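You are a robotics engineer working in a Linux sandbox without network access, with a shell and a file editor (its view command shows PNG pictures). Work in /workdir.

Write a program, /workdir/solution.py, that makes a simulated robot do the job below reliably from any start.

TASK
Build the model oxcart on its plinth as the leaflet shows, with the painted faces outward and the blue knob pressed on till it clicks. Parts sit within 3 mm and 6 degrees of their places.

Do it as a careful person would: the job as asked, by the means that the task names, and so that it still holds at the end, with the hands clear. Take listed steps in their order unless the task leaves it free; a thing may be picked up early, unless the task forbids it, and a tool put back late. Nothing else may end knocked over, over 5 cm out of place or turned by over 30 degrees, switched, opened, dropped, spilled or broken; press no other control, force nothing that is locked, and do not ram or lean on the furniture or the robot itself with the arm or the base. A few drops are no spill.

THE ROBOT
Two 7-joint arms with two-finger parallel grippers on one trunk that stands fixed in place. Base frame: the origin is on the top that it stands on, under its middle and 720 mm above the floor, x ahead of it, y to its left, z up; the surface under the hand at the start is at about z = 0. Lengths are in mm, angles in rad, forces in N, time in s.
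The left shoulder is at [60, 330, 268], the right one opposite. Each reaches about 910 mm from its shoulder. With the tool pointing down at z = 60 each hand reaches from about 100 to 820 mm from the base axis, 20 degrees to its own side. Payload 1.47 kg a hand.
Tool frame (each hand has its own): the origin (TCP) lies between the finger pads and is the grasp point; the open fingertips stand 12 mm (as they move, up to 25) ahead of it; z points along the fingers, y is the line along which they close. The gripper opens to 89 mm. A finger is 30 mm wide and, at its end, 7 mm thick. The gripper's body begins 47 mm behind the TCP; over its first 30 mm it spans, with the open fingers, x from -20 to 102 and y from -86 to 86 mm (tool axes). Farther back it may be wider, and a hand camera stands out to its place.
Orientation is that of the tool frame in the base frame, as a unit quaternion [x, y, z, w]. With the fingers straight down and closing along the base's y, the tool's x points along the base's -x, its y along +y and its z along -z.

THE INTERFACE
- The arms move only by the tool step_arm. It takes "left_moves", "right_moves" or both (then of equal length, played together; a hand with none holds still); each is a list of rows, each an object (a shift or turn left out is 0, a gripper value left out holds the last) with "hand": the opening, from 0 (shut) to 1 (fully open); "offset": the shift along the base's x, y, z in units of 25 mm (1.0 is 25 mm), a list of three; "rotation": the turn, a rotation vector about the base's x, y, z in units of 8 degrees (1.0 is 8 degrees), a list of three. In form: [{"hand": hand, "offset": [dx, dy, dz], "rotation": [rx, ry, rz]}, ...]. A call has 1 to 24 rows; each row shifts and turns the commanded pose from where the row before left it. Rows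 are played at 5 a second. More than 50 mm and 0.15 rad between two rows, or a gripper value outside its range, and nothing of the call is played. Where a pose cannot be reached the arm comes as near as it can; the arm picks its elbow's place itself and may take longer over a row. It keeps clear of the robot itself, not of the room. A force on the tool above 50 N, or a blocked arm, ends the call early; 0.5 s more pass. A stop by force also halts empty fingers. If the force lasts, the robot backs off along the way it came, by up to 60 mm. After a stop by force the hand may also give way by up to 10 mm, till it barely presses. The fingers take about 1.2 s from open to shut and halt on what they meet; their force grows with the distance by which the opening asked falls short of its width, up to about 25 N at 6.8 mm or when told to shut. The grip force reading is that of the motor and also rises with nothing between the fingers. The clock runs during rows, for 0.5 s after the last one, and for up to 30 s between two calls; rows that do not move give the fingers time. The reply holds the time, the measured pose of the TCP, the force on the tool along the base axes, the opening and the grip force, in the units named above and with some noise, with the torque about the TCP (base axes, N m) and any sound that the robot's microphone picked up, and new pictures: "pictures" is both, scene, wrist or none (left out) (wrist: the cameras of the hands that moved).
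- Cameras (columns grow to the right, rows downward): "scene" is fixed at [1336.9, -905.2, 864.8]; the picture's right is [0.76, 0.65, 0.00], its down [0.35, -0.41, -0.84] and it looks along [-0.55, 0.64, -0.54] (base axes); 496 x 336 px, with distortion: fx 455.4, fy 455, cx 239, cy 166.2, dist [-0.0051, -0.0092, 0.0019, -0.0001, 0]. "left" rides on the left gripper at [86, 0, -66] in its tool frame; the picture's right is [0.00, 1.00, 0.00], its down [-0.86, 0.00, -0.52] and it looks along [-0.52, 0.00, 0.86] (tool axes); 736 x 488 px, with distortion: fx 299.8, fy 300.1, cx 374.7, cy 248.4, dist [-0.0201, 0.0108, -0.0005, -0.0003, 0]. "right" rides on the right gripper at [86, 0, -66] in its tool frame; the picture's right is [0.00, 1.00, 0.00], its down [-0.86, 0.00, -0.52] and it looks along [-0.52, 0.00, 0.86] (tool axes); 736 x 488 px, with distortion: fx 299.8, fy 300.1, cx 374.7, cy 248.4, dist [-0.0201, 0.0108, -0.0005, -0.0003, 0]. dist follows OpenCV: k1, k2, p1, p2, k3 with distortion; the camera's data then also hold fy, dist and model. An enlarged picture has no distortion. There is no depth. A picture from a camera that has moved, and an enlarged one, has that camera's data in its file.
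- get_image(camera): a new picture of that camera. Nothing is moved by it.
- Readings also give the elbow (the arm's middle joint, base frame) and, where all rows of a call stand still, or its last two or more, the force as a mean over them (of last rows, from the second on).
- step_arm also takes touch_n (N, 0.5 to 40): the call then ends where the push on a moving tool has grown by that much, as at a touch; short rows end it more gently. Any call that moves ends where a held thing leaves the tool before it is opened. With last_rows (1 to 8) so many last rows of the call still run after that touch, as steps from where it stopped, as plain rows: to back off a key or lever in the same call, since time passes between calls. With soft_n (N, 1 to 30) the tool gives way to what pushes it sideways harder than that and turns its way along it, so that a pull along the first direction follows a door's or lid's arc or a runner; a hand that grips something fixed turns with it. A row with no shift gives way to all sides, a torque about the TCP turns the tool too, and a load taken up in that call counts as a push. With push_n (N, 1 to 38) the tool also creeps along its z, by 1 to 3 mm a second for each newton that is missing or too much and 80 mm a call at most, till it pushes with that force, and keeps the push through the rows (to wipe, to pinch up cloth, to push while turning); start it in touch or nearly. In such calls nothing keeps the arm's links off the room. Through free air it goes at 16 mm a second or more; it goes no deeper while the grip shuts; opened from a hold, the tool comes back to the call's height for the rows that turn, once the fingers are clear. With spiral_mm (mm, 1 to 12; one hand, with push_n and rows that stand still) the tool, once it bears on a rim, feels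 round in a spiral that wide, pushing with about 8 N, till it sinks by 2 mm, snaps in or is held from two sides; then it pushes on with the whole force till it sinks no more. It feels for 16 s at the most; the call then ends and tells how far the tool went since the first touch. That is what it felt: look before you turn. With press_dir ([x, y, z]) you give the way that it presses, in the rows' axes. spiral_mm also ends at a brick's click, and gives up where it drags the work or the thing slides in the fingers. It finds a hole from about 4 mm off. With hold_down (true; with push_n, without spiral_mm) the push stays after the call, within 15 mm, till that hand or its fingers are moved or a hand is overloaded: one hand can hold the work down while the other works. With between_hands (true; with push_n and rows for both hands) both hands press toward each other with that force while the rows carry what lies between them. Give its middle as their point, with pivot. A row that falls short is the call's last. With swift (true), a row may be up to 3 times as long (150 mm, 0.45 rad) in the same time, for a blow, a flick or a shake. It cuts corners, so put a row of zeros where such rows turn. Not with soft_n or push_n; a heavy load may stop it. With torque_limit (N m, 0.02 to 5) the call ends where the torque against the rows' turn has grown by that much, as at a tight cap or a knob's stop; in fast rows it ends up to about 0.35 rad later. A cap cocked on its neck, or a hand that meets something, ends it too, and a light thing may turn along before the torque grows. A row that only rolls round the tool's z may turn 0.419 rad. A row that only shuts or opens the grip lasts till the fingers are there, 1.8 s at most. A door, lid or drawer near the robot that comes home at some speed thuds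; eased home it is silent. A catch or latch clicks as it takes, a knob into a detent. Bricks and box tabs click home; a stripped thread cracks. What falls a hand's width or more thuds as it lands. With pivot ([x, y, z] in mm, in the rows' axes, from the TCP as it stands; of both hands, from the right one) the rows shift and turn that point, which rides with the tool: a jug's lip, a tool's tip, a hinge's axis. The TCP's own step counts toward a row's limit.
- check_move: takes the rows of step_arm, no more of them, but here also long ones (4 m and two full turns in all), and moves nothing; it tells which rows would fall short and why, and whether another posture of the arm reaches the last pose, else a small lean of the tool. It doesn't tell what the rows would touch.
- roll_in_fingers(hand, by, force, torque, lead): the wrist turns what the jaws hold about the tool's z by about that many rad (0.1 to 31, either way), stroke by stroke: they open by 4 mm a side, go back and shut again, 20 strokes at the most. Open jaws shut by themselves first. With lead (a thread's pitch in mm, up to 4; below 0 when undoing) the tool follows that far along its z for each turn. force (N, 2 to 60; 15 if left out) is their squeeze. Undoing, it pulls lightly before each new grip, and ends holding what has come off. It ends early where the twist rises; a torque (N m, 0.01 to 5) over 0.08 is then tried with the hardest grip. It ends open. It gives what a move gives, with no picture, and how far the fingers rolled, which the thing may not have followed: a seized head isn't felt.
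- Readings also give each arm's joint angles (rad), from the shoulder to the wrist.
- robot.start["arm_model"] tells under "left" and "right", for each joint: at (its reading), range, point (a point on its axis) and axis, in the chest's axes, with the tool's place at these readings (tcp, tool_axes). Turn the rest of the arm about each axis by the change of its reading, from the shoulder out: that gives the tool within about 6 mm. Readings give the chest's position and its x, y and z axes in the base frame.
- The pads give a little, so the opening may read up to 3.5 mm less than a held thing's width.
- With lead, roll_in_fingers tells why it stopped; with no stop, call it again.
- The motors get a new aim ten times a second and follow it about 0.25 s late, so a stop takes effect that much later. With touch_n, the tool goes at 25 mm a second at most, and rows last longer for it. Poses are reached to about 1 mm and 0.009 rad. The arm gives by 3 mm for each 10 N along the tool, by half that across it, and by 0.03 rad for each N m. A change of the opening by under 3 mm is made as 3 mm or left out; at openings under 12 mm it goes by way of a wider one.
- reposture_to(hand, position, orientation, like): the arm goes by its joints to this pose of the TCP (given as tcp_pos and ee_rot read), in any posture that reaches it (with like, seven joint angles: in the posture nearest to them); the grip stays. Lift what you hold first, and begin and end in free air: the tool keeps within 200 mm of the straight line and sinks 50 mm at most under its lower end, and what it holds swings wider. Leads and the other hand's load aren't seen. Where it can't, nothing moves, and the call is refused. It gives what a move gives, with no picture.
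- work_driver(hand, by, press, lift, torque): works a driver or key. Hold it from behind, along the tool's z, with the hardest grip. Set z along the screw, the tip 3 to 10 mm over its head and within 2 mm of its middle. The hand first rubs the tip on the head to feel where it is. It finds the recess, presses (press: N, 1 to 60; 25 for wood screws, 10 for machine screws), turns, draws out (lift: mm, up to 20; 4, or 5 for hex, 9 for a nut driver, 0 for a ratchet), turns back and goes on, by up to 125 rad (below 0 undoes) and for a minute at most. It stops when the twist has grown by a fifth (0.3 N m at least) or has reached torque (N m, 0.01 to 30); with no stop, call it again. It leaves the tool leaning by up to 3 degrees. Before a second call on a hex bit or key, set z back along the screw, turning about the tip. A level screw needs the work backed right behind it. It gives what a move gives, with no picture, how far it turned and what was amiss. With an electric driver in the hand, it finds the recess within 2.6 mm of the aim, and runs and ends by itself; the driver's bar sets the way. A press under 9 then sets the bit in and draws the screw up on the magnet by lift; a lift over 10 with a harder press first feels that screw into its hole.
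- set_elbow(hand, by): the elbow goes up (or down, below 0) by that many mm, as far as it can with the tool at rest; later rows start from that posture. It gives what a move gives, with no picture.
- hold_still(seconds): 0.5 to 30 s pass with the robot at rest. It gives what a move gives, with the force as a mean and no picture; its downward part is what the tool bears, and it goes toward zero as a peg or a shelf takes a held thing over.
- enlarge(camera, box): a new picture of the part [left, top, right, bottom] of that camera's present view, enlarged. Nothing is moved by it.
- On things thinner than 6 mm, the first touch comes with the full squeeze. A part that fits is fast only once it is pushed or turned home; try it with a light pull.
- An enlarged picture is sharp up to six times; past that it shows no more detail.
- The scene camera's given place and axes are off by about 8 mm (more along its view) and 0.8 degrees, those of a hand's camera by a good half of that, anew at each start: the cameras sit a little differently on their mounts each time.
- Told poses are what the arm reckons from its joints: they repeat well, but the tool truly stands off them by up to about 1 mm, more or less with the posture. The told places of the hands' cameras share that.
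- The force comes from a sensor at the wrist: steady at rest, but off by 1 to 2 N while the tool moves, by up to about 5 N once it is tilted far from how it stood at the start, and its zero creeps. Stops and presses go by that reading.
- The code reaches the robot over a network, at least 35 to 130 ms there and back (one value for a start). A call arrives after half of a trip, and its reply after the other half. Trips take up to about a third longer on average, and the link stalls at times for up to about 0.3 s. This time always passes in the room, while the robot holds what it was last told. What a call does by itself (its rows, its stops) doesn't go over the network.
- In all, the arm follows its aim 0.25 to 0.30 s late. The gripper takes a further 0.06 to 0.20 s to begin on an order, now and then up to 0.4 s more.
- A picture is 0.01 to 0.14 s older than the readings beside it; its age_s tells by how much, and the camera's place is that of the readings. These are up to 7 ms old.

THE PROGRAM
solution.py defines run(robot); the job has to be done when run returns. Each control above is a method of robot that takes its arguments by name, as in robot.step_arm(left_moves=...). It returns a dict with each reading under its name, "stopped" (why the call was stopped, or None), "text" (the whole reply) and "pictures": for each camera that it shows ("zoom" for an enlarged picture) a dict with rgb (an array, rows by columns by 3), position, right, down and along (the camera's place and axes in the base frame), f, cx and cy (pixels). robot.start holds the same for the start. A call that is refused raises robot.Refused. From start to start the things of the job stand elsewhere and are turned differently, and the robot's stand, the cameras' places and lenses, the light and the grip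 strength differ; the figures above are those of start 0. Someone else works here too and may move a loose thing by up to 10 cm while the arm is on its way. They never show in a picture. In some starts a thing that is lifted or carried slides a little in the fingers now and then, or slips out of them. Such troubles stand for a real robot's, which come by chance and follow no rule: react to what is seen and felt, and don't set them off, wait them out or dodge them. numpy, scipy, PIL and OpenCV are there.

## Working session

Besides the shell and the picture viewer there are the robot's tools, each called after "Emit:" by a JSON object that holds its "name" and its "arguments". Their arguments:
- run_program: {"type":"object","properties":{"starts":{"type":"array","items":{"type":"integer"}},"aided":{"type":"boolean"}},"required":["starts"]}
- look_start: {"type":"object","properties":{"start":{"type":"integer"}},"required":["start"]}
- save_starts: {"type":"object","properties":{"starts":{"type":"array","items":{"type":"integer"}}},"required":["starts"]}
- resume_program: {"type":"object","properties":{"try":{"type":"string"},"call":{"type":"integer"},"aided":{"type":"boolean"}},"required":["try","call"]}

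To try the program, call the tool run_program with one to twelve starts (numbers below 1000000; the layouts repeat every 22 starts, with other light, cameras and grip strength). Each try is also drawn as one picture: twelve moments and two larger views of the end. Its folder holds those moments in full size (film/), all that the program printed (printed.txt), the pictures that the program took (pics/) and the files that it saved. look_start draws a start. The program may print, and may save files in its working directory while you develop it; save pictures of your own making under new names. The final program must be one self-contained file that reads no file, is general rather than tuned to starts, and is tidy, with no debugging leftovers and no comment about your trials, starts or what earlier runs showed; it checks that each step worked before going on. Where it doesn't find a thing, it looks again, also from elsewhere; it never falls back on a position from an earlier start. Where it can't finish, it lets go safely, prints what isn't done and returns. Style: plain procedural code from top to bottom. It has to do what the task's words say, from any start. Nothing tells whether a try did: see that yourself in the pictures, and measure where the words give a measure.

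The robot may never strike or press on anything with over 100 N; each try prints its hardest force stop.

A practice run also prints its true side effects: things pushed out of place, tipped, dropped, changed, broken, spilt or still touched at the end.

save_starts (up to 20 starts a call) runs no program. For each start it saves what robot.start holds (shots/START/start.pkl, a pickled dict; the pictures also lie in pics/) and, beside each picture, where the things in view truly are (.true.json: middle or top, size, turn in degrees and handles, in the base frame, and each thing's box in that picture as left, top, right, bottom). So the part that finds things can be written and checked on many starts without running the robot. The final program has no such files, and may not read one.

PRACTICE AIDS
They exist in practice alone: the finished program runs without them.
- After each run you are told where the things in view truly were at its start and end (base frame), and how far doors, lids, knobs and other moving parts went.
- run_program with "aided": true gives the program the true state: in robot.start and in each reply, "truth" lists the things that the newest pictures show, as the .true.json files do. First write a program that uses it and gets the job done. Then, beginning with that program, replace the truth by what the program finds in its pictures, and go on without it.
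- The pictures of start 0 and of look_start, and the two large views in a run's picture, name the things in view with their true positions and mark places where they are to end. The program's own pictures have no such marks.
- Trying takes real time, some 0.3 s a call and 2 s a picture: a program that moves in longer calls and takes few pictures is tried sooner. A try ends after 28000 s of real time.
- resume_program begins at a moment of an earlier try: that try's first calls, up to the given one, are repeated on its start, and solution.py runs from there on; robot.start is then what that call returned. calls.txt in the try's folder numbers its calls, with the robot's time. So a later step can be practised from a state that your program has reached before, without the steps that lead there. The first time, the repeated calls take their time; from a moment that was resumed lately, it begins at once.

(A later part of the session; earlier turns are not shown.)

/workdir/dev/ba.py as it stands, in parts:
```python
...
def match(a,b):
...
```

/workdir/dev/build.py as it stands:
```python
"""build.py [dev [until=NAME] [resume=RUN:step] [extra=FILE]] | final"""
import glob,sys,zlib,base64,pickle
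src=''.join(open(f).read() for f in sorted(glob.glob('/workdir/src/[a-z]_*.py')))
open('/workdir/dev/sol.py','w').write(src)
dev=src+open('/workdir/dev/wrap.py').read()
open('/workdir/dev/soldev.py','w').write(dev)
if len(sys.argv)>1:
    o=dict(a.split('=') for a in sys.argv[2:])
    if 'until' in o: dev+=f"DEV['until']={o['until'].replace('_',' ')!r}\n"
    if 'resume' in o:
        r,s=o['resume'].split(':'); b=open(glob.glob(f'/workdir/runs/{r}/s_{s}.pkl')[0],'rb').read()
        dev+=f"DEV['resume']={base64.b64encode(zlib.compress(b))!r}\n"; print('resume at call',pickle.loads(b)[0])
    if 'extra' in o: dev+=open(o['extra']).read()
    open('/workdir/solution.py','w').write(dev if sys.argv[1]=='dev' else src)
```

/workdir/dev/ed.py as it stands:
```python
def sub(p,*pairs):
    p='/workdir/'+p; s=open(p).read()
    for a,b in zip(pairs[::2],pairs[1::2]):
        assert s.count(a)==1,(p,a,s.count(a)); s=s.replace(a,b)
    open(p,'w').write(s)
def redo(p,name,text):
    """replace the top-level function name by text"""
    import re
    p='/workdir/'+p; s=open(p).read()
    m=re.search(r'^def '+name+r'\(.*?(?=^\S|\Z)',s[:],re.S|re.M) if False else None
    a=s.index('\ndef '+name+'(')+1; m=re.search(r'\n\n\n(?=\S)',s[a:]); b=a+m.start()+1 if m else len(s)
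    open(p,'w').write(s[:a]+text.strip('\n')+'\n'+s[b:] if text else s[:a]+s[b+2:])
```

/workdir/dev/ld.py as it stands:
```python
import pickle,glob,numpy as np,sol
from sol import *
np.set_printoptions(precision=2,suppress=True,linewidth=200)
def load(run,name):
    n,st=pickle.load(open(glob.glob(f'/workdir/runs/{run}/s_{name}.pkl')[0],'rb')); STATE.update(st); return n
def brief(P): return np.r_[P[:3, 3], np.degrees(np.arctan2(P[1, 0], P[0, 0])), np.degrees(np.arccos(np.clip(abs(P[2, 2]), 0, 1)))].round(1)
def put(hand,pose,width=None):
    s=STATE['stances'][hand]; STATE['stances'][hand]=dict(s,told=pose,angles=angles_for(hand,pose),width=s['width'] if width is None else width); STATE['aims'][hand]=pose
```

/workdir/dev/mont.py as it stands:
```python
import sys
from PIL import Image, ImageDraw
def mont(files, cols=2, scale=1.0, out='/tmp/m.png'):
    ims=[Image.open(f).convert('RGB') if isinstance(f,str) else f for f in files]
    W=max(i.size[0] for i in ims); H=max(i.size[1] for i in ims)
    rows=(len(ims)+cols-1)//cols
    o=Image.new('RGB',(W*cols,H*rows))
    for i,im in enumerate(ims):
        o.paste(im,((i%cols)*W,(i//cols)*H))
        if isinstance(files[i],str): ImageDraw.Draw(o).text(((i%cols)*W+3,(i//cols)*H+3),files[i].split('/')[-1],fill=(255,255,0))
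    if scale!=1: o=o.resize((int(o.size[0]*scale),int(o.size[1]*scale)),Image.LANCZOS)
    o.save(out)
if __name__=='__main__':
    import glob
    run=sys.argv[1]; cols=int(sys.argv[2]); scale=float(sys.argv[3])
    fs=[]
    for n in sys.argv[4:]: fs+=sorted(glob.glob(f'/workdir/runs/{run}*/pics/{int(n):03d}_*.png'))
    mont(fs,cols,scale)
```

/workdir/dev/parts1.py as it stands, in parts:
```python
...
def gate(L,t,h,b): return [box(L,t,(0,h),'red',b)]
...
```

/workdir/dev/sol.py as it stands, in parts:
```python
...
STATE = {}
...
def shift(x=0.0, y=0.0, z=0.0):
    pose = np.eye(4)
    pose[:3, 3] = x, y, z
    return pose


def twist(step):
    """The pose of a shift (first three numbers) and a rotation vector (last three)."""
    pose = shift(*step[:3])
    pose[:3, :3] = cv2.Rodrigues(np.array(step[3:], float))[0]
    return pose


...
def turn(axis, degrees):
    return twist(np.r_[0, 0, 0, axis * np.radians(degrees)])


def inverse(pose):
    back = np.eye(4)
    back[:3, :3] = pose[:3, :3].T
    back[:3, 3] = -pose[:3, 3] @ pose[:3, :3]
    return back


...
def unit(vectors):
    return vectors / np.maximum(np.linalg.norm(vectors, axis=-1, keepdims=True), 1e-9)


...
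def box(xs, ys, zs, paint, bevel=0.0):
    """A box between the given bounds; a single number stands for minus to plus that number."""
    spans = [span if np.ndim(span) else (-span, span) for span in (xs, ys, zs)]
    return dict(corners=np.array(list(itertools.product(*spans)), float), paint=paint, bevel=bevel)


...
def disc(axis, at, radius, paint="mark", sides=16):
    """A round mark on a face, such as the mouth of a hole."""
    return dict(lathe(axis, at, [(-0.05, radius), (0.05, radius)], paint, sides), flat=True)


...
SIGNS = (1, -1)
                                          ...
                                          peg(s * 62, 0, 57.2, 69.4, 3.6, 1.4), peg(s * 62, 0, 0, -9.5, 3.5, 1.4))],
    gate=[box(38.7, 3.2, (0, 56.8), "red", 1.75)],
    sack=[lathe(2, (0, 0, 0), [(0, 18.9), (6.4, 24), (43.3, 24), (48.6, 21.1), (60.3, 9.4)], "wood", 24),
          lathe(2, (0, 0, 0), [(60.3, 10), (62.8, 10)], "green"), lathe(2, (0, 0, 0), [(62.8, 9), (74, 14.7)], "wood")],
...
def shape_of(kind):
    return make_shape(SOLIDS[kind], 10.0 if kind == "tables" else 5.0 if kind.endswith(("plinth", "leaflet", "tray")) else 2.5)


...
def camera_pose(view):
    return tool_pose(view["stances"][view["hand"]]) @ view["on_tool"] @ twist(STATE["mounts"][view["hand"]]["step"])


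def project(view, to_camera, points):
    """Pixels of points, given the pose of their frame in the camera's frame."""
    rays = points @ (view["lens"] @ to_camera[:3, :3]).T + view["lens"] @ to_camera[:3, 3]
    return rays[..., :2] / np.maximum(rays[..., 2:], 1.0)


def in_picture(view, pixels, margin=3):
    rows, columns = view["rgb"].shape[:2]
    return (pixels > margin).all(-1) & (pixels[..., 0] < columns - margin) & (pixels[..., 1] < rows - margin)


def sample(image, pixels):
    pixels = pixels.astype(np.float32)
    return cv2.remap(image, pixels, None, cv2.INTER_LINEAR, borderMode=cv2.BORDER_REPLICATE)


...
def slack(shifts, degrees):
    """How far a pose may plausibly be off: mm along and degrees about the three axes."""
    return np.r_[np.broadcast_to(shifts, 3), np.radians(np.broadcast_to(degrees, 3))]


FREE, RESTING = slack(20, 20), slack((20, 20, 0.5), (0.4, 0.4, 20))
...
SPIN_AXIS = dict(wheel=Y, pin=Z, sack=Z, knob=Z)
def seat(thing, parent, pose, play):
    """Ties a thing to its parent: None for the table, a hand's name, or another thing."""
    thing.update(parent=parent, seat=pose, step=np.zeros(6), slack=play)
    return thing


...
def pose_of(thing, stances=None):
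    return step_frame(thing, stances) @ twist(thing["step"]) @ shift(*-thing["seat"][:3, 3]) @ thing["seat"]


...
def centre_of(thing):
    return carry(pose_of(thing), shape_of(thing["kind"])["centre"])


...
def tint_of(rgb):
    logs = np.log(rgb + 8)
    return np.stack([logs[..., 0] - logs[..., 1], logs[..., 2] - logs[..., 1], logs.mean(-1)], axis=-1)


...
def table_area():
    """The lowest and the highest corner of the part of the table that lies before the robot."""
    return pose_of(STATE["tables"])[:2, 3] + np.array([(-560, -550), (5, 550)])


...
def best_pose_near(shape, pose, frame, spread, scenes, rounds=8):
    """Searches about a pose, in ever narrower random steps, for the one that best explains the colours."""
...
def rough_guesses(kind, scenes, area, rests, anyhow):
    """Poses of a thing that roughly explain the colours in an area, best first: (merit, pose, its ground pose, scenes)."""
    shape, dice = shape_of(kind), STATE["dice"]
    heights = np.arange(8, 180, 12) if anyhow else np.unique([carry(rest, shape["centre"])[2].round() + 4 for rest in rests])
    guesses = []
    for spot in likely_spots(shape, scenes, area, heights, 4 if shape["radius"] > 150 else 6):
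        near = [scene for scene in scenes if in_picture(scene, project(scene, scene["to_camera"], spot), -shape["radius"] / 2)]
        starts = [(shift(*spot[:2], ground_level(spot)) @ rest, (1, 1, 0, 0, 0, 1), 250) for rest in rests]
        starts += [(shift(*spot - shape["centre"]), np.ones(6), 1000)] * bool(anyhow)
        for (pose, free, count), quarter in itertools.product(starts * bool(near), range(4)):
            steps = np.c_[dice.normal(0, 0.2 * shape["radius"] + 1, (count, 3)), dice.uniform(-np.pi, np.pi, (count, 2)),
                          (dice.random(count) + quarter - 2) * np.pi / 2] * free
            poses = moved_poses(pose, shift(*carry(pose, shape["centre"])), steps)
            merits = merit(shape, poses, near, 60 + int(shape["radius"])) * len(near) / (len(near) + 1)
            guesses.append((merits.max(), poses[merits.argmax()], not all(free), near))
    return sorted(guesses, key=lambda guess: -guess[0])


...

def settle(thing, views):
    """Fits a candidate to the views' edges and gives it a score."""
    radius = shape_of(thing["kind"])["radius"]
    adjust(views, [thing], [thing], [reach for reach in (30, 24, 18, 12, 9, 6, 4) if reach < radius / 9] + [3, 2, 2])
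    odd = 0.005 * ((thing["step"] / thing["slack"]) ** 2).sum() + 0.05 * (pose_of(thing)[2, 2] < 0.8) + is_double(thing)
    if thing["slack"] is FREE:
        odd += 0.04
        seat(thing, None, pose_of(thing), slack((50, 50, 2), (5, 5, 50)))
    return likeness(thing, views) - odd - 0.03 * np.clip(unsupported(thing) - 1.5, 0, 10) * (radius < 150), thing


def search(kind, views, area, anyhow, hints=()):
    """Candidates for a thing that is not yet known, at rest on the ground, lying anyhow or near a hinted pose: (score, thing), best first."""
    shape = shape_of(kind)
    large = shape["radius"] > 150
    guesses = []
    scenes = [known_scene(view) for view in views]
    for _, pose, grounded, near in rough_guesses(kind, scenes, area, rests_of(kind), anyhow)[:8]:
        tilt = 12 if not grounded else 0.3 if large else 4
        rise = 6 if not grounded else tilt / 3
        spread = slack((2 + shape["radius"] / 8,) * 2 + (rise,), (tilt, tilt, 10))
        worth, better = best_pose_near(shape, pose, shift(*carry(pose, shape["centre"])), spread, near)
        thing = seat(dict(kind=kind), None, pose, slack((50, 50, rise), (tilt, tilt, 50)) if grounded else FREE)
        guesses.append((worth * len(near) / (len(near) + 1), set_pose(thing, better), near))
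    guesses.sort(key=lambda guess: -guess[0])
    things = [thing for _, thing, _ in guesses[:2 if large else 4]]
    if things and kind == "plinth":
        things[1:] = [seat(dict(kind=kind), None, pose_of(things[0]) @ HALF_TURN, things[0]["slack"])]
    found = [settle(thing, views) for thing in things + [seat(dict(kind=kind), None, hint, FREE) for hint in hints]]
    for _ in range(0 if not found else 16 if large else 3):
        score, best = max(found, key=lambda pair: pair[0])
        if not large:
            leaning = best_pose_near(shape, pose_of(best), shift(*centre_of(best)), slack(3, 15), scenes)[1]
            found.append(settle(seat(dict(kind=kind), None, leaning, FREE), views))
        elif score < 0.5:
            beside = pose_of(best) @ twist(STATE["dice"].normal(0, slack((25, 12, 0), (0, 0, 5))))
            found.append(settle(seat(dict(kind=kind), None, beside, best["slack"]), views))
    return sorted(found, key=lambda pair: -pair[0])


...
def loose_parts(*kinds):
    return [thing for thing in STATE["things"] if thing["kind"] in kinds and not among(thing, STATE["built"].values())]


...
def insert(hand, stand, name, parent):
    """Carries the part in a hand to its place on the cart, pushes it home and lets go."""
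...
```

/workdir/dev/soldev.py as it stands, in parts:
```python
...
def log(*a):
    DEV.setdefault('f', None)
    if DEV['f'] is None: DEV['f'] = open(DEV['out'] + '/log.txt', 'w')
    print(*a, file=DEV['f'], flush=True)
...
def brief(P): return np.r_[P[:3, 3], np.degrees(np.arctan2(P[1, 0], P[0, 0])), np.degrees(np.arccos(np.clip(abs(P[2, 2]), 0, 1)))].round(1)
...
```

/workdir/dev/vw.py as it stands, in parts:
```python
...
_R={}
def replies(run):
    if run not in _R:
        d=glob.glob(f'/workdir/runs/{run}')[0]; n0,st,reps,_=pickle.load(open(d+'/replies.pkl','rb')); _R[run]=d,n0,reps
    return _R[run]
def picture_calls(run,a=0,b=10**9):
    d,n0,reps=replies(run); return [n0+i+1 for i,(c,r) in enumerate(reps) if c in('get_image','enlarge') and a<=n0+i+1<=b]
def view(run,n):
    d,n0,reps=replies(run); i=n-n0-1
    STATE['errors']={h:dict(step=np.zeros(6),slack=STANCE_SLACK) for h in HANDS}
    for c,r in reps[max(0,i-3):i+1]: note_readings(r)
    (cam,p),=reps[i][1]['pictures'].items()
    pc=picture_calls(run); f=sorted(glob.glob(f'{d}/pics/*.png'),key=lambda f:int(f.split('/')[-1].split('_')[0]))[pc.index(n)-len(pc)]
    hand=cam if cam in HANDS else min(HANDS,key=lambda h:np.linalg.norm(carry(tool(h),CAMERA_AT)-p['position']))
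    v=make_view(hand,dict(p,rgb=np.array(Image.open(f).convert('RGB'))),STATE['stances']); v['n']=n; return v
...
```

View /tmp/m.png

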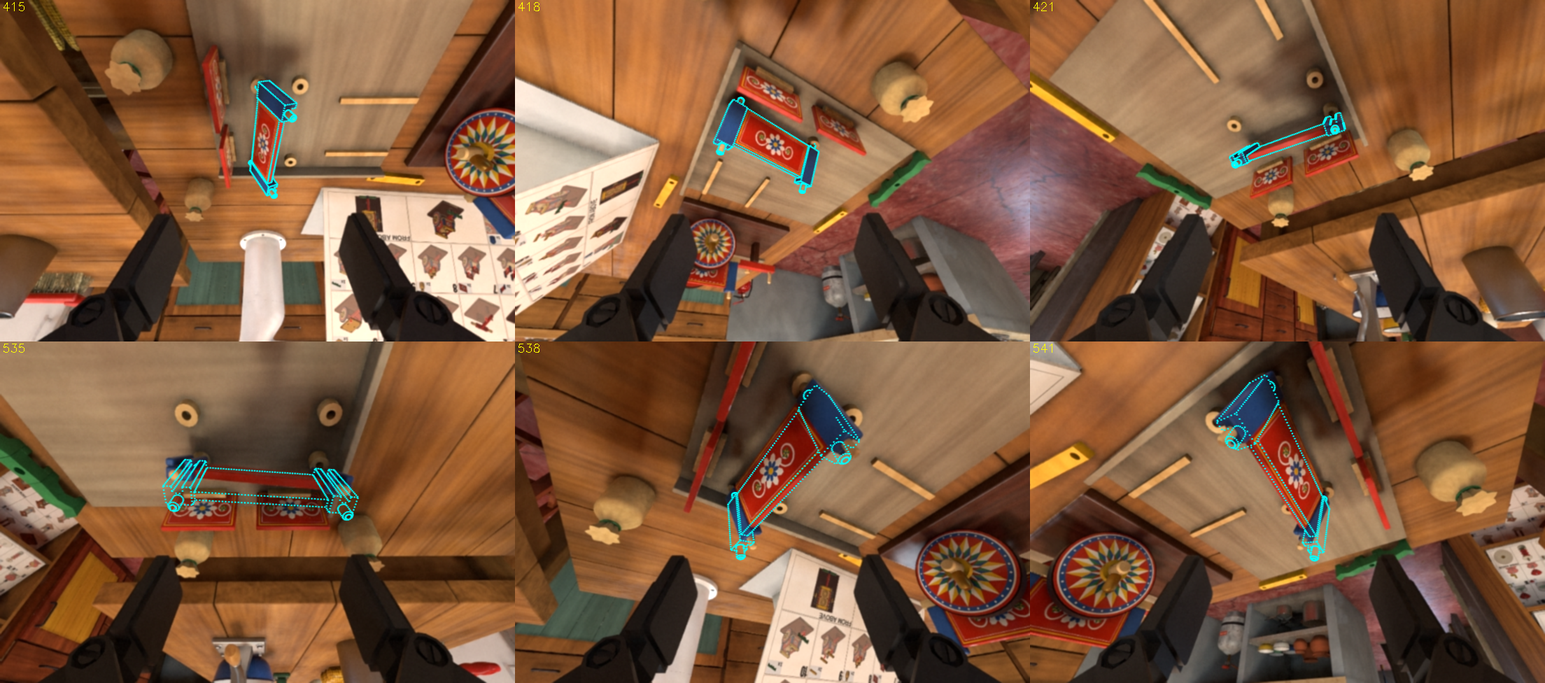

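```bash
cd /workdir/dev; cat > t28.py <<'E'
"""collect the cases of find_again from run 029"""
from vw import *
import re,os
cases=[]
for d in sorted(glob.glob('/workdir/runs/029_start*')):
    run=os.path.basename(d); L=open(d+'/log.txt').read().split('\n')
    _,n0,reps=replies(run)
    for i,l in enumerate(L):
        m=re.match(r' TROUBLE (\d+) the (\w+) (slipped out|did not come|is not where)',l)
        if m and os.path.exists(f'{d}/s_t{m[1]}.pkl'):
            j=next((j for j in range(i,len(L)) if L[j].startswith(' search')),None)
            if j is None: continue
            last=int([x for x in L[i:j] if re.match(r'   \d+ ',x)][-1].split()[0])+1
            ns=picture_calls(run,int(m[1]),last)
            tr={t['name']:t for n in ns for t in reps[n-n0-1][1].get('truth') or []}
            cases.append((run,m[1],m[2],ns,tr)); print(run,m[1],m[2],m[3],ns,L[j][:70])
    import vw; vw._R.clear()
pickle.dump(cases,open('/tmp/cases.pkl','wb')); print(cases[0][4])
E
./py t28.py | cut -c1-900
```

```text
029_start0 258 pin slipped out [264, 267, 270]  search pin 3 0.37[ 457. -158.   12. -136.   79.] 0.36[ 457. -158.   1
029_start0 749 sack is not where [749, 755, 758, 761]  search sack 3 0.66[550. 482.  -0.  93.   0.] 0.66[550. 482.  -0.  65.
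029_start0 817 bar slipped out [823, 826, 829]  search bar 3 0.72[341. 395.   0. 127.   0.] 0.72[341. 395.   0. 127. 
029_start0 888 bar slipped out [895, 898, 901]  search bar 3 0.71[343. 273.  22. -83.  24.] 0.71[343. 273.  22. -83. 
029_start1 458 side slipped out [463, 466, 469]  search side 3 0.64[517. 145.  18.  75.  85.] 0.64[516. 145.  18.  75.
029_start1 637 sack slipped out [643, 646, 649]  search sack 3 0.63[450. 396.  -0. 118.   0.] 0.62[450. 396.  -0.  -2.
029_start1 753 bar slipped out [759, 762, 765]  search bar 3 0.70[559. 230.  16. 133.  89.] 0.70[559. 230.  16. 133. 
029_start1 824 bar slipped out [830, 833, 836]  search bar 3 0.68[552. 116.  15. 118.  89.] 0.68[552. 116.  15. 118. 
029_start1 971 knob slipped out [977, 980, 983]  search knob 3 -0.34[662. -68. 122. -99.   2.] -0.34[662. -73. 124. -9
029_start11 243 pin slipped out [250, 253, 256]  search pin 3 0.42[ 453. -380.    8.   52.    1.] 0.42[ 453. -380.    
029_start11 698 bar slipped out [704, 707, 710]  search bar 3 0.86[499. 413.   1.  56.   1.] 0.86[499. 413.   1.  56. 
029_start13 241 pin slipped out [248, 251, 254]  search pin 3 0.48[620. -64.   6. 128.  89.] 0.47[620. -64.   6. 128. 
029_start13 475 side slipped out [481, 484, 487]  search side 3 0.54[447. 333.  20.  -0.   0.] 0.54[447. 333.  20.  -0.
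029_start13 545 gate slipped out [551, 554, 557]  search gate 3 0.40[527. 275.  24. -28.  75.] 0.28[527. 274.  24. -28.
029_start15 557 sack slipped out [563, 566, 569]  search sack 3 0.61[543. 202.   8. 140.   1.] 0.60[543. 202.   8. -87.
029_start15 714 bar slipped out [721, 724, 727]  search bar 3 0.66[681. 141.   1.   4.   1.] 0.65[ 681.  141.    1. -1
029_start15 777 yoke is not where [777, 783, 786, 789]  search yoke 3 0.85[594. 334.   8. 168.   1.] 0.85[594. 334.   8. -12.
029_start15 1099 knob slipped out [1106, 1109, 1112]  search knob 3 0.69[ 656. -406.    8.  135.    1.] 0.67[ 656. -406.   
029_start16 67 chassis slipped out [73, 76, 79]  search chassis 3 0.74[ 402. -174.   26.    6.    6.] 0.71[ 402. -174.
029_start16 296 pin slipped out [302, 305, 308]  search pin 3 0.68[ 689. -316.   -0.  172.    0.] 0.66[ 689. -316.   -
029_start16 588 gate slipped out [594, 597, 600]  search gate 3 0.20[ 479.  325.    7. -178.    1.] 0.18[ 479.  325.   
029_start16 674 gate is not where [674, 680, 683, 686]  search gate 3 0.37[ 458.  252.   10. -133.   89.] 0.37[416. 290.   9.
029_start16 768 gate slipped out [775, 778, 781]  search gate 3 0.41[ 602. -358.   14. -136.   83.] 0.41[ 602. -358.   
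029_start16 952 bar slipped out [958, 961, 964]  search bar 3 0.65[512.  88.  10.  22.   7.] 0.64[512.  88.  10.  22. 
029_start16 1035 bar slipped out [1041, 1044, 1047]  search bar 3 0.85[479. 405.   0.  86.   0.] 0.85[479. 405.   0.  86. 
029_start2 67 chassis slipped out [73, 76, 79]  search chassis 3 0.72[ 393. -320.   27.   -3.    0.] 0.71[ 393. -320.
029_start2 455 side slipped out [461, 464, 467]  search side 3 0.51[436. 281.  26.  -1.  10.] 0.45[434. 278.  30.  -1.
029_start2 483 side slipped out [489, 492, 495]  search side 3 0.58[454. 181.  22.  38.  87.] 0.58[454. 181.  22.  38.
029_start2 580 gate slipped out [586, 589, 592]  search gate 3 0.48[503. 309.   8. 173.   3.] 0.48[503. 309.   8. 173.
029_start2 736 sack slipped out [741, 744, 747]  search sack 3 0.70[351.  77.  32.  33.  88.] 0.70[351.  77.  32.  33.
029_start2 981 knob slipped out [987, 990, 993]  search knob 3 0.47[ 625. -164.    3.  134.   24.] 0.46[ 625. -164.   
029_start2 1020 knob did not come [1027, 1030, 1033]  search knob 3 0.62[ 629. -156.    9.  -45.   89.] 0.59[ 629. -156.   
029_start20 105 wheel slipped out [111, 114, 117]  search wheel 3 0.61[ 416. -231.   39. -154.   53.] 0.60[ 416. -231.  
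029_start20 194 wheel did not come [201, 204, 207]  search wheel 3 0.68[ 407. -240.   20.  137.   90.] 0.68[ 407. -240.  
029_start20 361 pin slipped out [367, 370, 373]  search pin 3 0.43[ 668. -262.   14. -105.   89.] 0.43[ 668. -262.   1
029_start20 393 pin did not come [400, 403, 406]  search pin 3 0.43[ 668. -262.   14. -104.   90.] 0.43[ 668. -262.   1
029_start20 426 pin did not come [433, 436, 439]  search pin 3 0.39[ 667. -262.   14. -105.   90.] 0.39[ 667. -262.   1
029_start20 459 pin did not come [466, 469, 472]  search pin 3 0.37[ 668. -261.   13. -103.   90.] 0.37[ 668. -262.   1
029_start20 857 sack slipped out [863, 866, 869]  search sack 3 0.78[ 419.  370.   24. -180.   90.] 0.78[ 419.  370.   
029_start20 1048 yoke slipped out [1054, 1057, 1060]  search yoke 3 0.45[ 600.   32.   28. -179.    5.] 0.44[ 601.   33.   
029_start20 1209 knob is not where [1209, 1215, 1218, 1221]  search knob 3 0.51[ 690. -238.    2. -103.   27.] 0.49[ 690. -238.   
029_start20 1236 knob did not come [1242, 1245, 1248]  search knob 3 0.61[ 682. -244.    9.  148.   90.] 0.60[ 682. -244.   
029_start21 66 chassis slipped out [73, 76, 79]  search chassis 3 0.69[ 396. -344.   27.   -0.    0.] 0.69[ 396. -344.
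029_start21 228 pin slipped out [235, 238, 241]  search pin 3 0.37[ 651. -346.    7.  108.   88.] 0.36[ 651. -345.    
029_start21 311 pin slipped out [317, 320, 323]  search pin 3 0.29[ 624. -358.   13.  138.   89.] 0.29[ 625. -358.   1
029_start21 338 pin is not where [338, 344, 347, 350]  search pin 3 0.24[ 557. -286.   13.  128.   90.] 0.24[ 557. -286.   1
029_start21 821 bar slipped out [827, 830, 833]  search bar 3 0.63[488.  73.   8.  -4.   1.] 0.63[488.  73.   8. 176. 
029_start21 962 yoke slipped out [968, 971, 974]  search yoke 3 0.78[534.  70.  12. -12.   4.] 0.78[534.  70.  12. -12.
029_start4 409 side slipped out [415, 418, 421]  search side 3 -0.21[453. 341.  -4.  -6.  56.] -0.22[456. 333.  -8.  -
029_start4 635 gate slipped out [641, 644, 647]  search gate 3 0.39[ 543.  105.   16. -130.   87.] 0.39[ 543.  105.   
029_start4 835 sack slipped out [841, 844, 847]  search sack 3 0.68[303. 448.  -0. -83.   0.] 0.68[304. 448.  -0. 135.
029_start4 863 sack slipped out [869, 872, 875]  search sack 3 0.19[380. 125.  38.  15.  86.] 0.17[382. 124.  27.   9.
029_start4 1012 bar slipped out [1018, 1021, 1024]  search bar 3 0.81[662. 138.   8. -46.   9.] 0.81[662. 138.   8. -46. 
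029_start4 1128 knob slipped out [1134, 1137, 1140]  search knob 3 0.68[ 500. -400.    8.  142.    1.] 0.66[ 500. -400.   
029_start5 67 chassis slipped out [73, 76, 79]  search chassis 3 0.68[ 402. -195.   24.   10.    8.] 0.68[ 402. -195.
029_start5 147 wheel slipped out [153, 156, 159]  search wheel 3 0.65[ 486. -339.   62. -144.    0.] 0.65[ 486. -339.  
029_start5 257 wheel slipped out [264, 267, 270]  search wheel 3 0.54[ 424. -172.   52. -176.   21.] 0.49[ 424. -172.  
029_start5 340 pin did not come [347, 350, 353]  search pin 3 0.40[ 350. -183.    6.   65.   90.] 0.40[ 350. -183.    
029_start8 203 pin slipped out [209, 212, 215]  search pin 3 -0.14[ 584. -182.    6.  129.   90.] -0.21[ 570. -174.  
{'dark plinth': {'name': 'dark plinth', 'centre': [472.0, -19.0, 37.0], 'size': [200.0, 260.0, 73.0], 'yaw': 88.0, 'tilt': 0, 'foot_top_z': [0.0, 73.0]}, 'red chassis': {'name': 'red chassis', 'centre': [510.0, -21.0, 85.0], 'size': [198.0, 199.0, 47.0], 'yaw': 88.0, 'tilt': 0, 'foot_top_z': [61.0, 108.0]}, 'painted wheel': {'name': 'painted wheel', 'centre': [419.0, -83.0, 71.0], 'size': [111.0, 111.0, 24.0], 'yaw': -2.0, 'tilt': 90, 'foot_top_z': [6.0, 137.0]}, 'brass linchpin': {'name': 'brass linchpin', 'centre': [425.0, 69.0, 81.0], 'size': [13.0, 13.0, 41.0], 'yaw': -154.0, 'tilt': 3, 'foot_top_z': [60.0, 101.0]}, 'cart floor': {'name': 'cart floor', 'centre': [447.0, 161.0, 21.0], 'size': [104.0, 150.0, 10.0], 'yaw': 90.0, 'tilt': 0, 'foot_top_z': [16.0, 26.0]}, 'painted cart side': {'name': 'painted cart side', 'centre': [450.0, 313.0, 50.0], 'size': [16.0, 144.0, 80.0], 'yaw': 9
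```

```bash
cd /workdir/dev; cat > t29.py <<'E'
from vw import *
from mont import mont
ims=[]
for run,snap,ns in (('029_start4','front_gate',(538,541,415)),('029_start4','rear_gate',(641,644,647))):
    load(run,snap)
    for n in ns:
        v=view(run,n)
        for t in loose_parts('gate'):
            P=pose_of(t); T=inverse(camera_pose(v))@P; e=inverse(T)[:3,3]; s=np.sign(e[1])
            if abs(unit(e-(0,0,28))[1])<0.35: continue
            g=np.stack(np.broadcast_arrays(-s*np.arange(-44,44,0.3)[None],s*3.2,np.arange(62,-5,-0.3)[:,None]),-1)
            px=project(v,T,g)
            if not in_picture(v,px).all(): continue
            im=np.clip(sample(v['rgb'],px)*1.3,0,255).astype(np.uint8); cv2.putText(im,f'{n} {s}',(3,15),0,0.5,(255,255,0)); ims.append(Image.fromarray(im))
mont(ims,5,1)
E
./py t29.py
```

```text
(no output)
```

View /tmp/m.png

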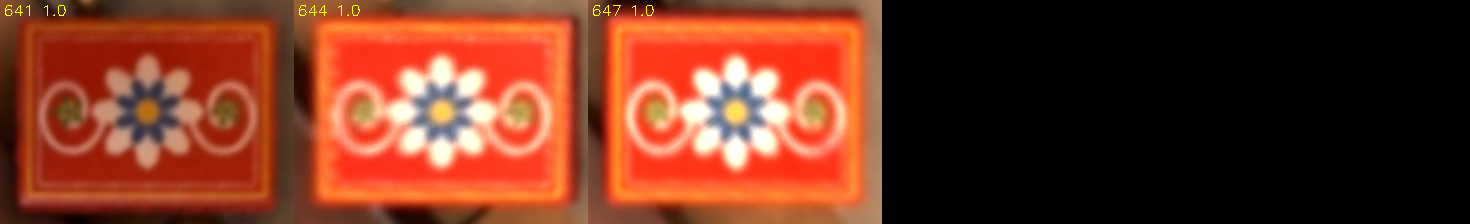

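```bash
cd /workdir/dev; cp sol.py /tmp/sol_old.py; cat > /tmp/e.py <<'E'
from ed import *
sub('src/e_find.py','''    for _ in range(0 if not found else 16 if large else 3):
        score, best = max(found, key=lambda pair: pair[0])
        if not large:
            leaning = best_pose_near(shape, pose_of(best), shift(*centre_of(best)), slack(3, 15), scenes)[1]
            found.append(settle(seat(dict(kind=kind), None, leaning, FREE), views))
        elif score < 0.5:
            beside = pose_of(best) @ twist(STATE["dice"].normal(0, slack((25, 12, 0), (0, 0, 5))))
            found.append(settle(seat(dict(kind=kind), None, beside, best["slack"]), views))
    return sorted(found, key=lambda pair: -pair[0])
''','''    for attempt in range(18 if found else 0):
        found.sort(key=lambda pair: -pair[0])
        if found[0][0] < (0.5 if large else 0.35) or attempt < 6 and not large:
            found.append(settle(variant_of(found[0][1], scenes, attempt), views))
    return sorted(found, key=lambda pair: -pair[0])
''','''def search(kind''','''def variant_of(thing, scenes, attempt):
    """Another candidate worth trying: for a large thing one a little aside, for a small one it leaning otherwise or turned over."""
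    kind, shape, pose = thing["kind"], shape_of(thing["kind"]), pose_of(thing)
    if shape["radius"] > 150:
        return seat(dict(kind=kind), None, pose @ twist(STATE["dice"].normal(0, slack((25, 12, 0), (0, 0, 5)))), thing["slack"])
    if attempt % 6 < 3:
        pose = best_pose_near(shape, pose, shift(*centre_of(thing)), slack(3, 15) if attempt < 6 else slack(3 + shape["radius"] / 6, 25), scenes)[1]
    else:
        pose = pose @ shift(*shape["centre"]) @ turn(np.eye(3)[attempt % 3], 180) @ shift(*-shape["centre"])
    return seat(dict(kind=kind), None, pose, FREE)


def search(kind''')
E
PYTHONPATH=. python /tmp/e.py; python build.py
cat > t30.py <<'E'
from vw import *
import vw,sys,time,importlib.util
spec=importlib.util.spec_from_file_location('old','/tmp/sol_old.py'); old=importlib.util.module_from_spec(spec); spec.loader.exec_module(old); old.STATE=STATE
cases=pickle.load(open('/tmp/cases.pkl','rb')); part=int(sys.argv[1])
cases.append(('029_start4','409','side',[535,538,541],None))
for run,n,kind,ns,tr in cases[part::2]:
    if run not in vw._R: vw._R.clear()
    load(run,'t'+n); t=[t for t in STATE['things'] if t.get('lost') and t['kind']==kind][0]; V=[view(run,k) for k in ns[-3:]]
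    near=centre_of(t)[:2]; area=np.clip([near-180,near+180],*table_area()); out=[]
    for f in (old.search,search):
        t0=time.process_time(); STATE['dice']=np.random.default_rng(1); r=f(kind,V,area,False,[pose_of(t)])[0]; out.append((r[0],centre_of(r[1]),pose_of(r[1])[2,2],time.process_time()-t0))
    print(run[9:],n,kind,*[f'{s:.2f} {u:.2f} {dt:.0f}s' for s,c,u,dt in out],'d%.0f'%np.linalg.norm(out[0][1]-out[1][1]),'*'*int(abs(out[0][0]-out[1][0])>0.04),flush=True)
E
(./py t30.py 0 > /tmp/a0.txt 2>&1 &) ; ./py t30.py 1 > /tmp/a1.txt 2>&1; sleep 20; cat /tmp/a0.txt /tmp/a1.txt
```

```text
0 258 pin 0.38 -0.18 3s 0.38 -0.18 4s d0 
0 817 bar 0.72 1.00 2s 0.72 1.00 3s d0 
1 458 side 0.54 0.09 3s 0.54 0.09 3s d0 
1 753 bar 0.70 -0.02 2s 0.70 -0.02 3s d0 
1 971 knob -0.34 0.95 0s -0.34 0.95 1s d1 
11 698 bar 0.86 1.00 2s 0.86 1.00 2s d0 
13 475 side 0.54 1.00 3s 0.54 1.00 3s d0 
15 557 sack 0.59 1.00 2s 0.59 1.00 2s d0 
15 777 yoke 0.85 1.00 3s 0.85 1.00 3s d0 
16 67 chassis 0.74 0.99 5s 0.74 0.99 5s d0 
16 588 gate 0.16 1.00 2s 0.16 1.00 3s d0 
16 768 gate 0.41 0.13 2s 0.41 0.13 2s d0 
16 1035 bar 0.85 1.00 2s 0.85 1.00 2s d0 
2 455 side 0.52 0.98 3s 0.52 0.98 4s d0 
2 580 gate 0.47 1.00 2s 0.47 1.00 2s d0 
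2 981 knob 0.47 0.91 1s 0.47 0.91 2s d0 
20 105 wheel 0.16 -0.10 3s 0.61 -0.64 4s d19 *
20 361 pin 0.43 0.01 1s 0.43 0.01 1s d0 
20 426 pin 0.39 -0.01 1s 0.39 -0.01 1s d0 
20 857 sack 0.78 -0.00 2s 0.78 -0.00 2s d0 
20 1209 knob 0.61 0.02 1s 0.61 0.02 1s d0 
21 66 chassis 0.69 1.00 5s 0.69 1.00 6s d0 
21 311 pin 0.29 -0.01 1s 0.29 -0.01 2s d0 
21 821 bar 0.63 1.00 2s 0.63 1.00 3s d0 
4 409 side 0.46 0.89 3s 0.46 0.89 4s d0 
4 835 sack 0.70 1.00 2s 0.70 1.00 2s d0 
4 1012 bar 0.81 0.99 2s 0.81 0.99 2s d0 
5 67 chassis 0.68 0.99 5s 0.68 0.99 5s d0 
5 257 wheel 0.51 0.93 3s 0.51 0.93 3s d0 
8 203 pin -0.20 0.00 1s -0.20 0.00 2s d0 
0 749 sack 0.66 1.00 4s 0.66 1.00 4s d0 
0 888 bar 0.71 0.91 2s 0.71 0.91 3s d0 
1 637 sack 0.62 1.00 2s 0.62 1.00 2s d0 
1 824 bar 0.68 0.02 2s 0.68 0.02 3s d0 
11 243 pin 0.41 1.00 1s 0.41 1.00 1s d0 
13 241 pin 0.47 0.01 1s 0.47 0.01 1s d0 
13 545 gate 0.28 -0.35 2s 0.28 -0.35 3s d0 
15 714 bar 0.66 1.00 2s 0.66 1.00 2s d0 
15 1099 knob 0.68 1.00 1s 0.68 1.00 1s d0 
16 296 pin 0.66 1.00 1s 0.66 1.00 1s d0 
16 674 gate 0.30 -0.02 2s 0.30 -0.02 3s d0 
16 952 bar 0.65 0.99 2s 0.65 0.99 2s d0 
2 67 chassis 0.72 1.00 5s 0.72 1.00 5s d0 
2 483 side 0.58 -0.05 3s 0.58 -0.05 4s d0 
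2 736 sack 0.74 -0.02 2s 0.74 -0.02 2s d0 
2 1020 knob 0.62 0.02 1s 0.62 0.02 1s d0 
20 194 wheel 0.68 0.00 3s 0.68 0.00 3s d0 
20 393 pin 0.43 -0.00 1s 0.43 -0.00 1s d0 
20 459 pin 0.38 0.01 1s 0.38 0.01 1s d0 
20 1048 yoke 0.85 1.00 3s 0.86 1.00 3s d0 
20 1236 knob 0.48 1.00 1s 0.48 1.00 1s d0 
21 228 pin 0.38 -0.03 1s 0.38 -0.03 1s d0 
21 338 pin 0.24 0.00 1s 0.24 0.00 2s d0 
21 962 yoke 0.78 1.00 3s 0.78 1.00 3s d0 
4 635 gate 0.39 -0.06 2s 0.39 0.06 2s d0 
4 863 sack 0.23 -0.06 2s 0.29 -0.02 4s d1 *
4 1128 knob 0.68 1.00 1s 0.68 1.00 1s d0 
5 147 wheel 0.65 1.00 3s 0.65 1.00 3s d0 
5 340 pin 0.42 0.03 1s 0.42 0.03 1s d0 
4 409 side 0.23 0.94 3s 0.42 0.90 5s d5 *
```

```bash
cd /workdir/dev; cat > t29.py <<'E'
from vw import *
from mont import mont
import vw
ims=[]
for run in ('028_start44','028_start47','028_start50'):
    vw._R.clear(); n0=load(run,'chassis'); got={}
    for n in picture_calls(run,0,n0):
        v=view(run,n)
        for k,t in enumerate(loose_parts('gate')):
            P=pose_of(t); T=inverse(camera_pose(v))@P; e=inverse(T)[:3,3]; s=np.sign(e[1]); q=abs(unit(e-(0,0,28))[1])/np.linalg.norm(e)
            g=np.stack(np.broadcast_arrays(-s*np.arange(-44,44,0.3)[None],s*3.2,np.arange(62,-5,-0.3)[:,None]),-1)
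            px=project(v,T,g)
            if not in_picture(v,px).all() or q<got.get((k,s),(0,))[0]: continue
            im=np.clip(sample(v['rgb'],px)*1.3,0,255).astype(np.uint8); cv2.putText(im,f'{n} {k} {s}',(3,15),0,0.5,(255,255,0)); got[k,s]=q,Image.fromarray(im)
    ims+=[im for q,im in got.values()]
mont(ims,4,0.8)
E
./py t29.py; ls ../start0/pics
```

```text
000_left.json
000_left.png
000_right.json
000_right.png
000_scene.json
000_scene.png
```

View /tmp/m.png

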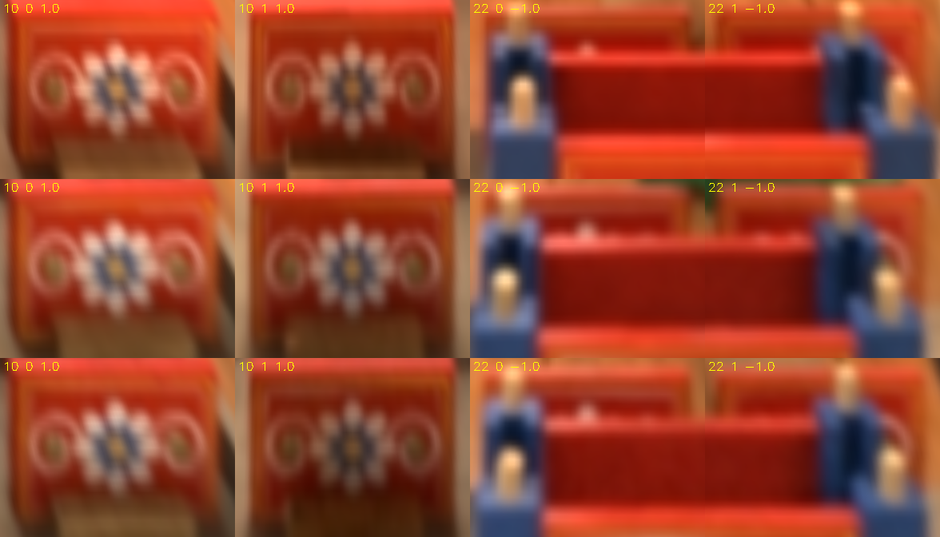

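```bash
cd /workdir/dev; cat > t31.py <<'E'
from vw import *
import vw
from mont import mont
def ev(gate,views):
    out=[]
    for view in views:
        to_camera = inverse(camera_pose(view)) @ pose_of(gate)
        facing = unit(inverse(to_camera)[:3, 3])[1]
        curls = np.array([[(x, 3.2 * np.sign(facing), 28.4 + rise) for x in (-24, -21, 21, 24)] for rise in (12, -8.4, -12, 8.4)])
        redness = tint_of(sample(view["rgb"], project(view, to_camera, curls)))[..., 0].mean(1)
        out.append(facing ** 2 * (redness @ (-1, -1, 1, 1)))
    return np.array(out)
cases=pickle.load(open('/tmp/cases.pkl','rb')); ims=[]
for run,n,kind,ns,tr in cases:
    if kind!='gate': continue
    if run not in vw._R: vw._R.clear()
    load(run,'t'+n); t=[t for t in STATE['things'] if t.get('lost') and t['kind']==kind][0]; V=[view(run,k) for k in ns[-3:]]
    near=centre_of(t)[:2]; area=np.clip([near-180,near+180],*table_area())
    s,g=search(kind,V,area,False,[pose_of(t)])[0]; print(run,n,round(s,2),brief(pose_of(g)),ev(g,V))
    v=max(V,key=lambda v:abs(unit((inverse(pose_of(g))@camera_pose(v))[:3,3])[1])); T=inverse(camera_pose(v))@pose_of(g); s=np.sign(inverse(T)[1,3])
    G=np.stack(np.broadcast_arrays(-s*np.arange(-44,44,0.3)[None],s*3.2,np.arange(62,-5,-0.3)[:,None]),-1)
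    ims.append(Image.fromarray(np.clip(sample(v['rgb'],project(v,T,G))*1.3,0,255).astype(np.uint8)))
mont(ims,6,0.7)
E
./py t31.py
```

```text
029_start13 545 0.28 [501.7 227.4   4.7 152.3  69.5] [0.78 0.55 0.59]
029_start16 588 0.12 [ 478.5  322.4    7.  -179.1    0.7] [0.   0.1  0.04]
029_start16 674 0.39 [416.2 290.2   9.6  46.8  89.3] [-1.51 -0.98 -0.92]
029_start16 768 0.4 [ 564.1 -316.7   20.8   43.5   83.1] [-0.35 -0.37 -1.02]
029_start2 580 0.47 [502.5 309.3   7.9 173.3   2.6] [-0.    0.21  0.05]
029_start4 635 0.39 [ 543.4  104.7   16.5 -129.9   86.7] [-1.25 -0.85 -0.85]
```

View /tmp/m.png

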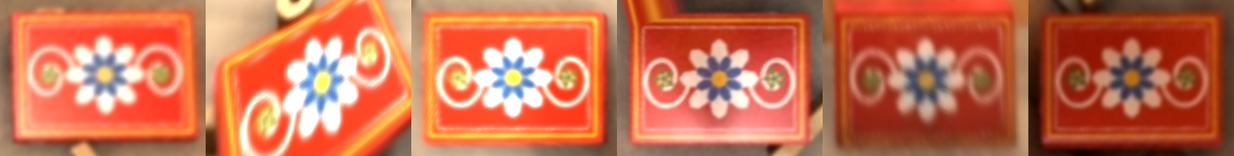

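```bash
cd /workdir/dev; cat > /tmp/e.py <<'E'
from ed import *
sub('src/e_find.py','''def settle(thing, views):''','''def right_way_up(gate, views):
    """Turns a gate's pose over if the views show that the curls beside its flower reach farther down than up."""
    upright = 0.0
    for view in views:
        to_camera = inverse(camera_pose(view)) @ pose_of(gate)
        facing = unit(inverse(to_camera)[:3, 3])[1]
        curls = np.array([[(x, 3.2 * np.sign(facing), 28.4 + rise) for x in (-24, -21, 21, 24)] for rise in (12, -8.4, -12, 8.4)])
        upright += facing ** 2 * tint_of(sample(view["rgb"], project(view, to_camera, curls)))[..., 0].mean(1) @ (-1, -1, 1, 1)
    if upright < -0.5:
        seat(gate, None, pose_of(gate) @ shift(0, 0, 56.8) @ turn(Y, 180), gate["slack"])


def settle(thing, views):''','''    odd = 0.005''','''    odd = 0.005''','''        seat(thing, None, pose_of(thing), slack((50, 50, 2), (5, 5, 50)))
''','''        seat(thing, None, pose_of(thing), slack((50, 50, 2), (5, 5, 50)))
    if thing["kind"] == "gate":
        right_way_up(thing, views)
''','''        for (pose, free, count), quarter in itertools.product(starts * bool(near), range(4)):
''','''        for (pose, free, count), quarter in itertools.product(starts * bool(near), range(4)):
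            if quarter and not all(free) and abs(pose[2, :3] @ SPIN_AXIS.get(kind, X)) > 0.9:
                continue
''')
sub('src/a_geometry.py','x','x') if 0 else None
E
PYTHONPATH=. python /tmp/e.py; grep -n "gate=\[box" ../src/*.py; python build.py; cp sol.py /tmp/sol_old.py
python - <<'E'
import sys; sys.path.insert(0,'/workdir/dev')
from ed import *
import glob
f=[p for p in glob.glob('/workdir/src/*.py') if 'gate=[box' in open(p).read()][0][9:]
sub(f,'''    gate=[box(38.7, 3.2, (0, 56.8), "red", 1.75)],''','''    gate=[box(38.7, 3.2, (0, 56.8), "red", 1.75)]
    + [disc(1, (x, s * 3.2, 28.4), radius, "unseen") for s in SIGNS for x, radius in ((0, 18), (-22, 12), (22, 12))],''')
E
python build.py; sed -e 's/cases\[part::2\]/[c for c in cases if c[2]=="gate"]/' t30.py > /tmp/t30g.py; ./py /tmp/t30g.py 0
```

```text
../src/b_shapes.py:28:    gate=[box(38.7, 3.2, (0, 56.8), "red", 1.75)],
13 545 gate 0.28 0.37 6s 0.30 -0.13 5s d5 
16 588 gate 0.16 1.00 3s 0.11 1.00 3s d2 *
16 674 gate 0.30 -0.02 3s 0.43 -0.02 2s d0 *
16 768 gate 0.41 0.13 2s 0.47 0.12 2s d0 *
2 580 gate 0.47 1.00 2s 0.58 1.00 2s d0 *
4 635 gate 0.39 0.06 3s 0.30 0.06 4s d4 *
```

```bash
cd /workdir/dev; cat > /tmp/e.py <<'E'
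from ed import *
sub('src/e_find.py','SPIN_AXIS.get(kind, X)) > 0.9','SPIN_AXIS.get(kind, 0 * X)) > 0.9')
redo('src/e_find.py','variant_of','''
def variant_of(thing, scenes, attempt):
    """Another candidate worth trying: the thing a little aside, leaning otherwise, or turned over."""
    kind, shape, pose, dice = thing["kind"], shape_of(thing["kind"]), pose_of(thing), STATE["dice"]
    if shape["radius"] > 150:
        return seat(dict(kind=kind), None, pose @ twist(dice.normal(0, slack((25, 12, 0), (0, 0, 5)))), thing["slack"])
    if attempt < 3 or attempt > 5 and attempt % 2:
        pose = best_pose_near(shape, pose, shift(*centre_of(thing)), slack(3, 15) if attempt < 3 else slack(3 + shape["radius"] / 6, 25), scenes)[1]
    else:
        change = turn(np.eye(3)[attempt % 3], 180) if attempt < 6 else twist(dice.normal(0, slack(2.5, 6)))
        pose = pose @ shift(*shape["centre"]) @ change @ shift(*-shape["centre"])
    return seat(dict(kind=kind), None, pose, FREE)
''')
sub('src/e_find.py','(0.5 if large else 0.35)','(0.5 if large else 0.4)')
E
PYTHONPATH=. python /tmp/e.py; python build.py;  (./py t30.py 0 > /tmp/a0.txt 2>&1 &) ; ./py t30.py 1 > /tmp/a1.txt 2>&1; sleep 20; cat /tmp/a0.txt /tmp/a1.txt | grep '\*\|gate\|Err\|knob'
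```

```text
1 753 bar 0.53 -0.97 2s 0.70 -0.02 3s d0 *
1 971 knob -0.34 0.95 1s -0.34 0.85 1s d5 
16 588 gate 0.16 1.00 4s 0.11 1.00 4s d2 *
16 768 gate 0.41 0.13 2s 0.47 0.12 2s d0 *
2 580 gate 0.47 1.00 2s 0.58 1.00 2s d0 *
2 981 knob 0.62 0.01 1s 0.62 0.01 1s d0 
20 1209 knob 0.62 0.02 1s 0.62 0.02 1s d0 
1 824 bar 0.47 -0.98 2s 0.68 0.02 3s d1 *
13 545 gate 0.28 0.37 3s 0.26 0.03 3s d5 
15 1099 knob 0.68 1.00 1s 0.68 1.00 1s d0 
16 674 gate 0.30 -0.02 4s 0.43 -0.02 2s d0 *
2 1020 knob 0.62 0.01 1s 0.62 0.01 1s d0 
20 1236 knob 0.63 0.00 1s 0.63 0.00 1s d0 
4 635 gate 0.39 0.06 3s 0.31 0.11 4s d5 *
4 1128 knob 0.69 1.00 1s 0.69 1.00 1s d0 
4 409 side 0.42 0.90 6s 0.27 0.92 7s d2 *
```

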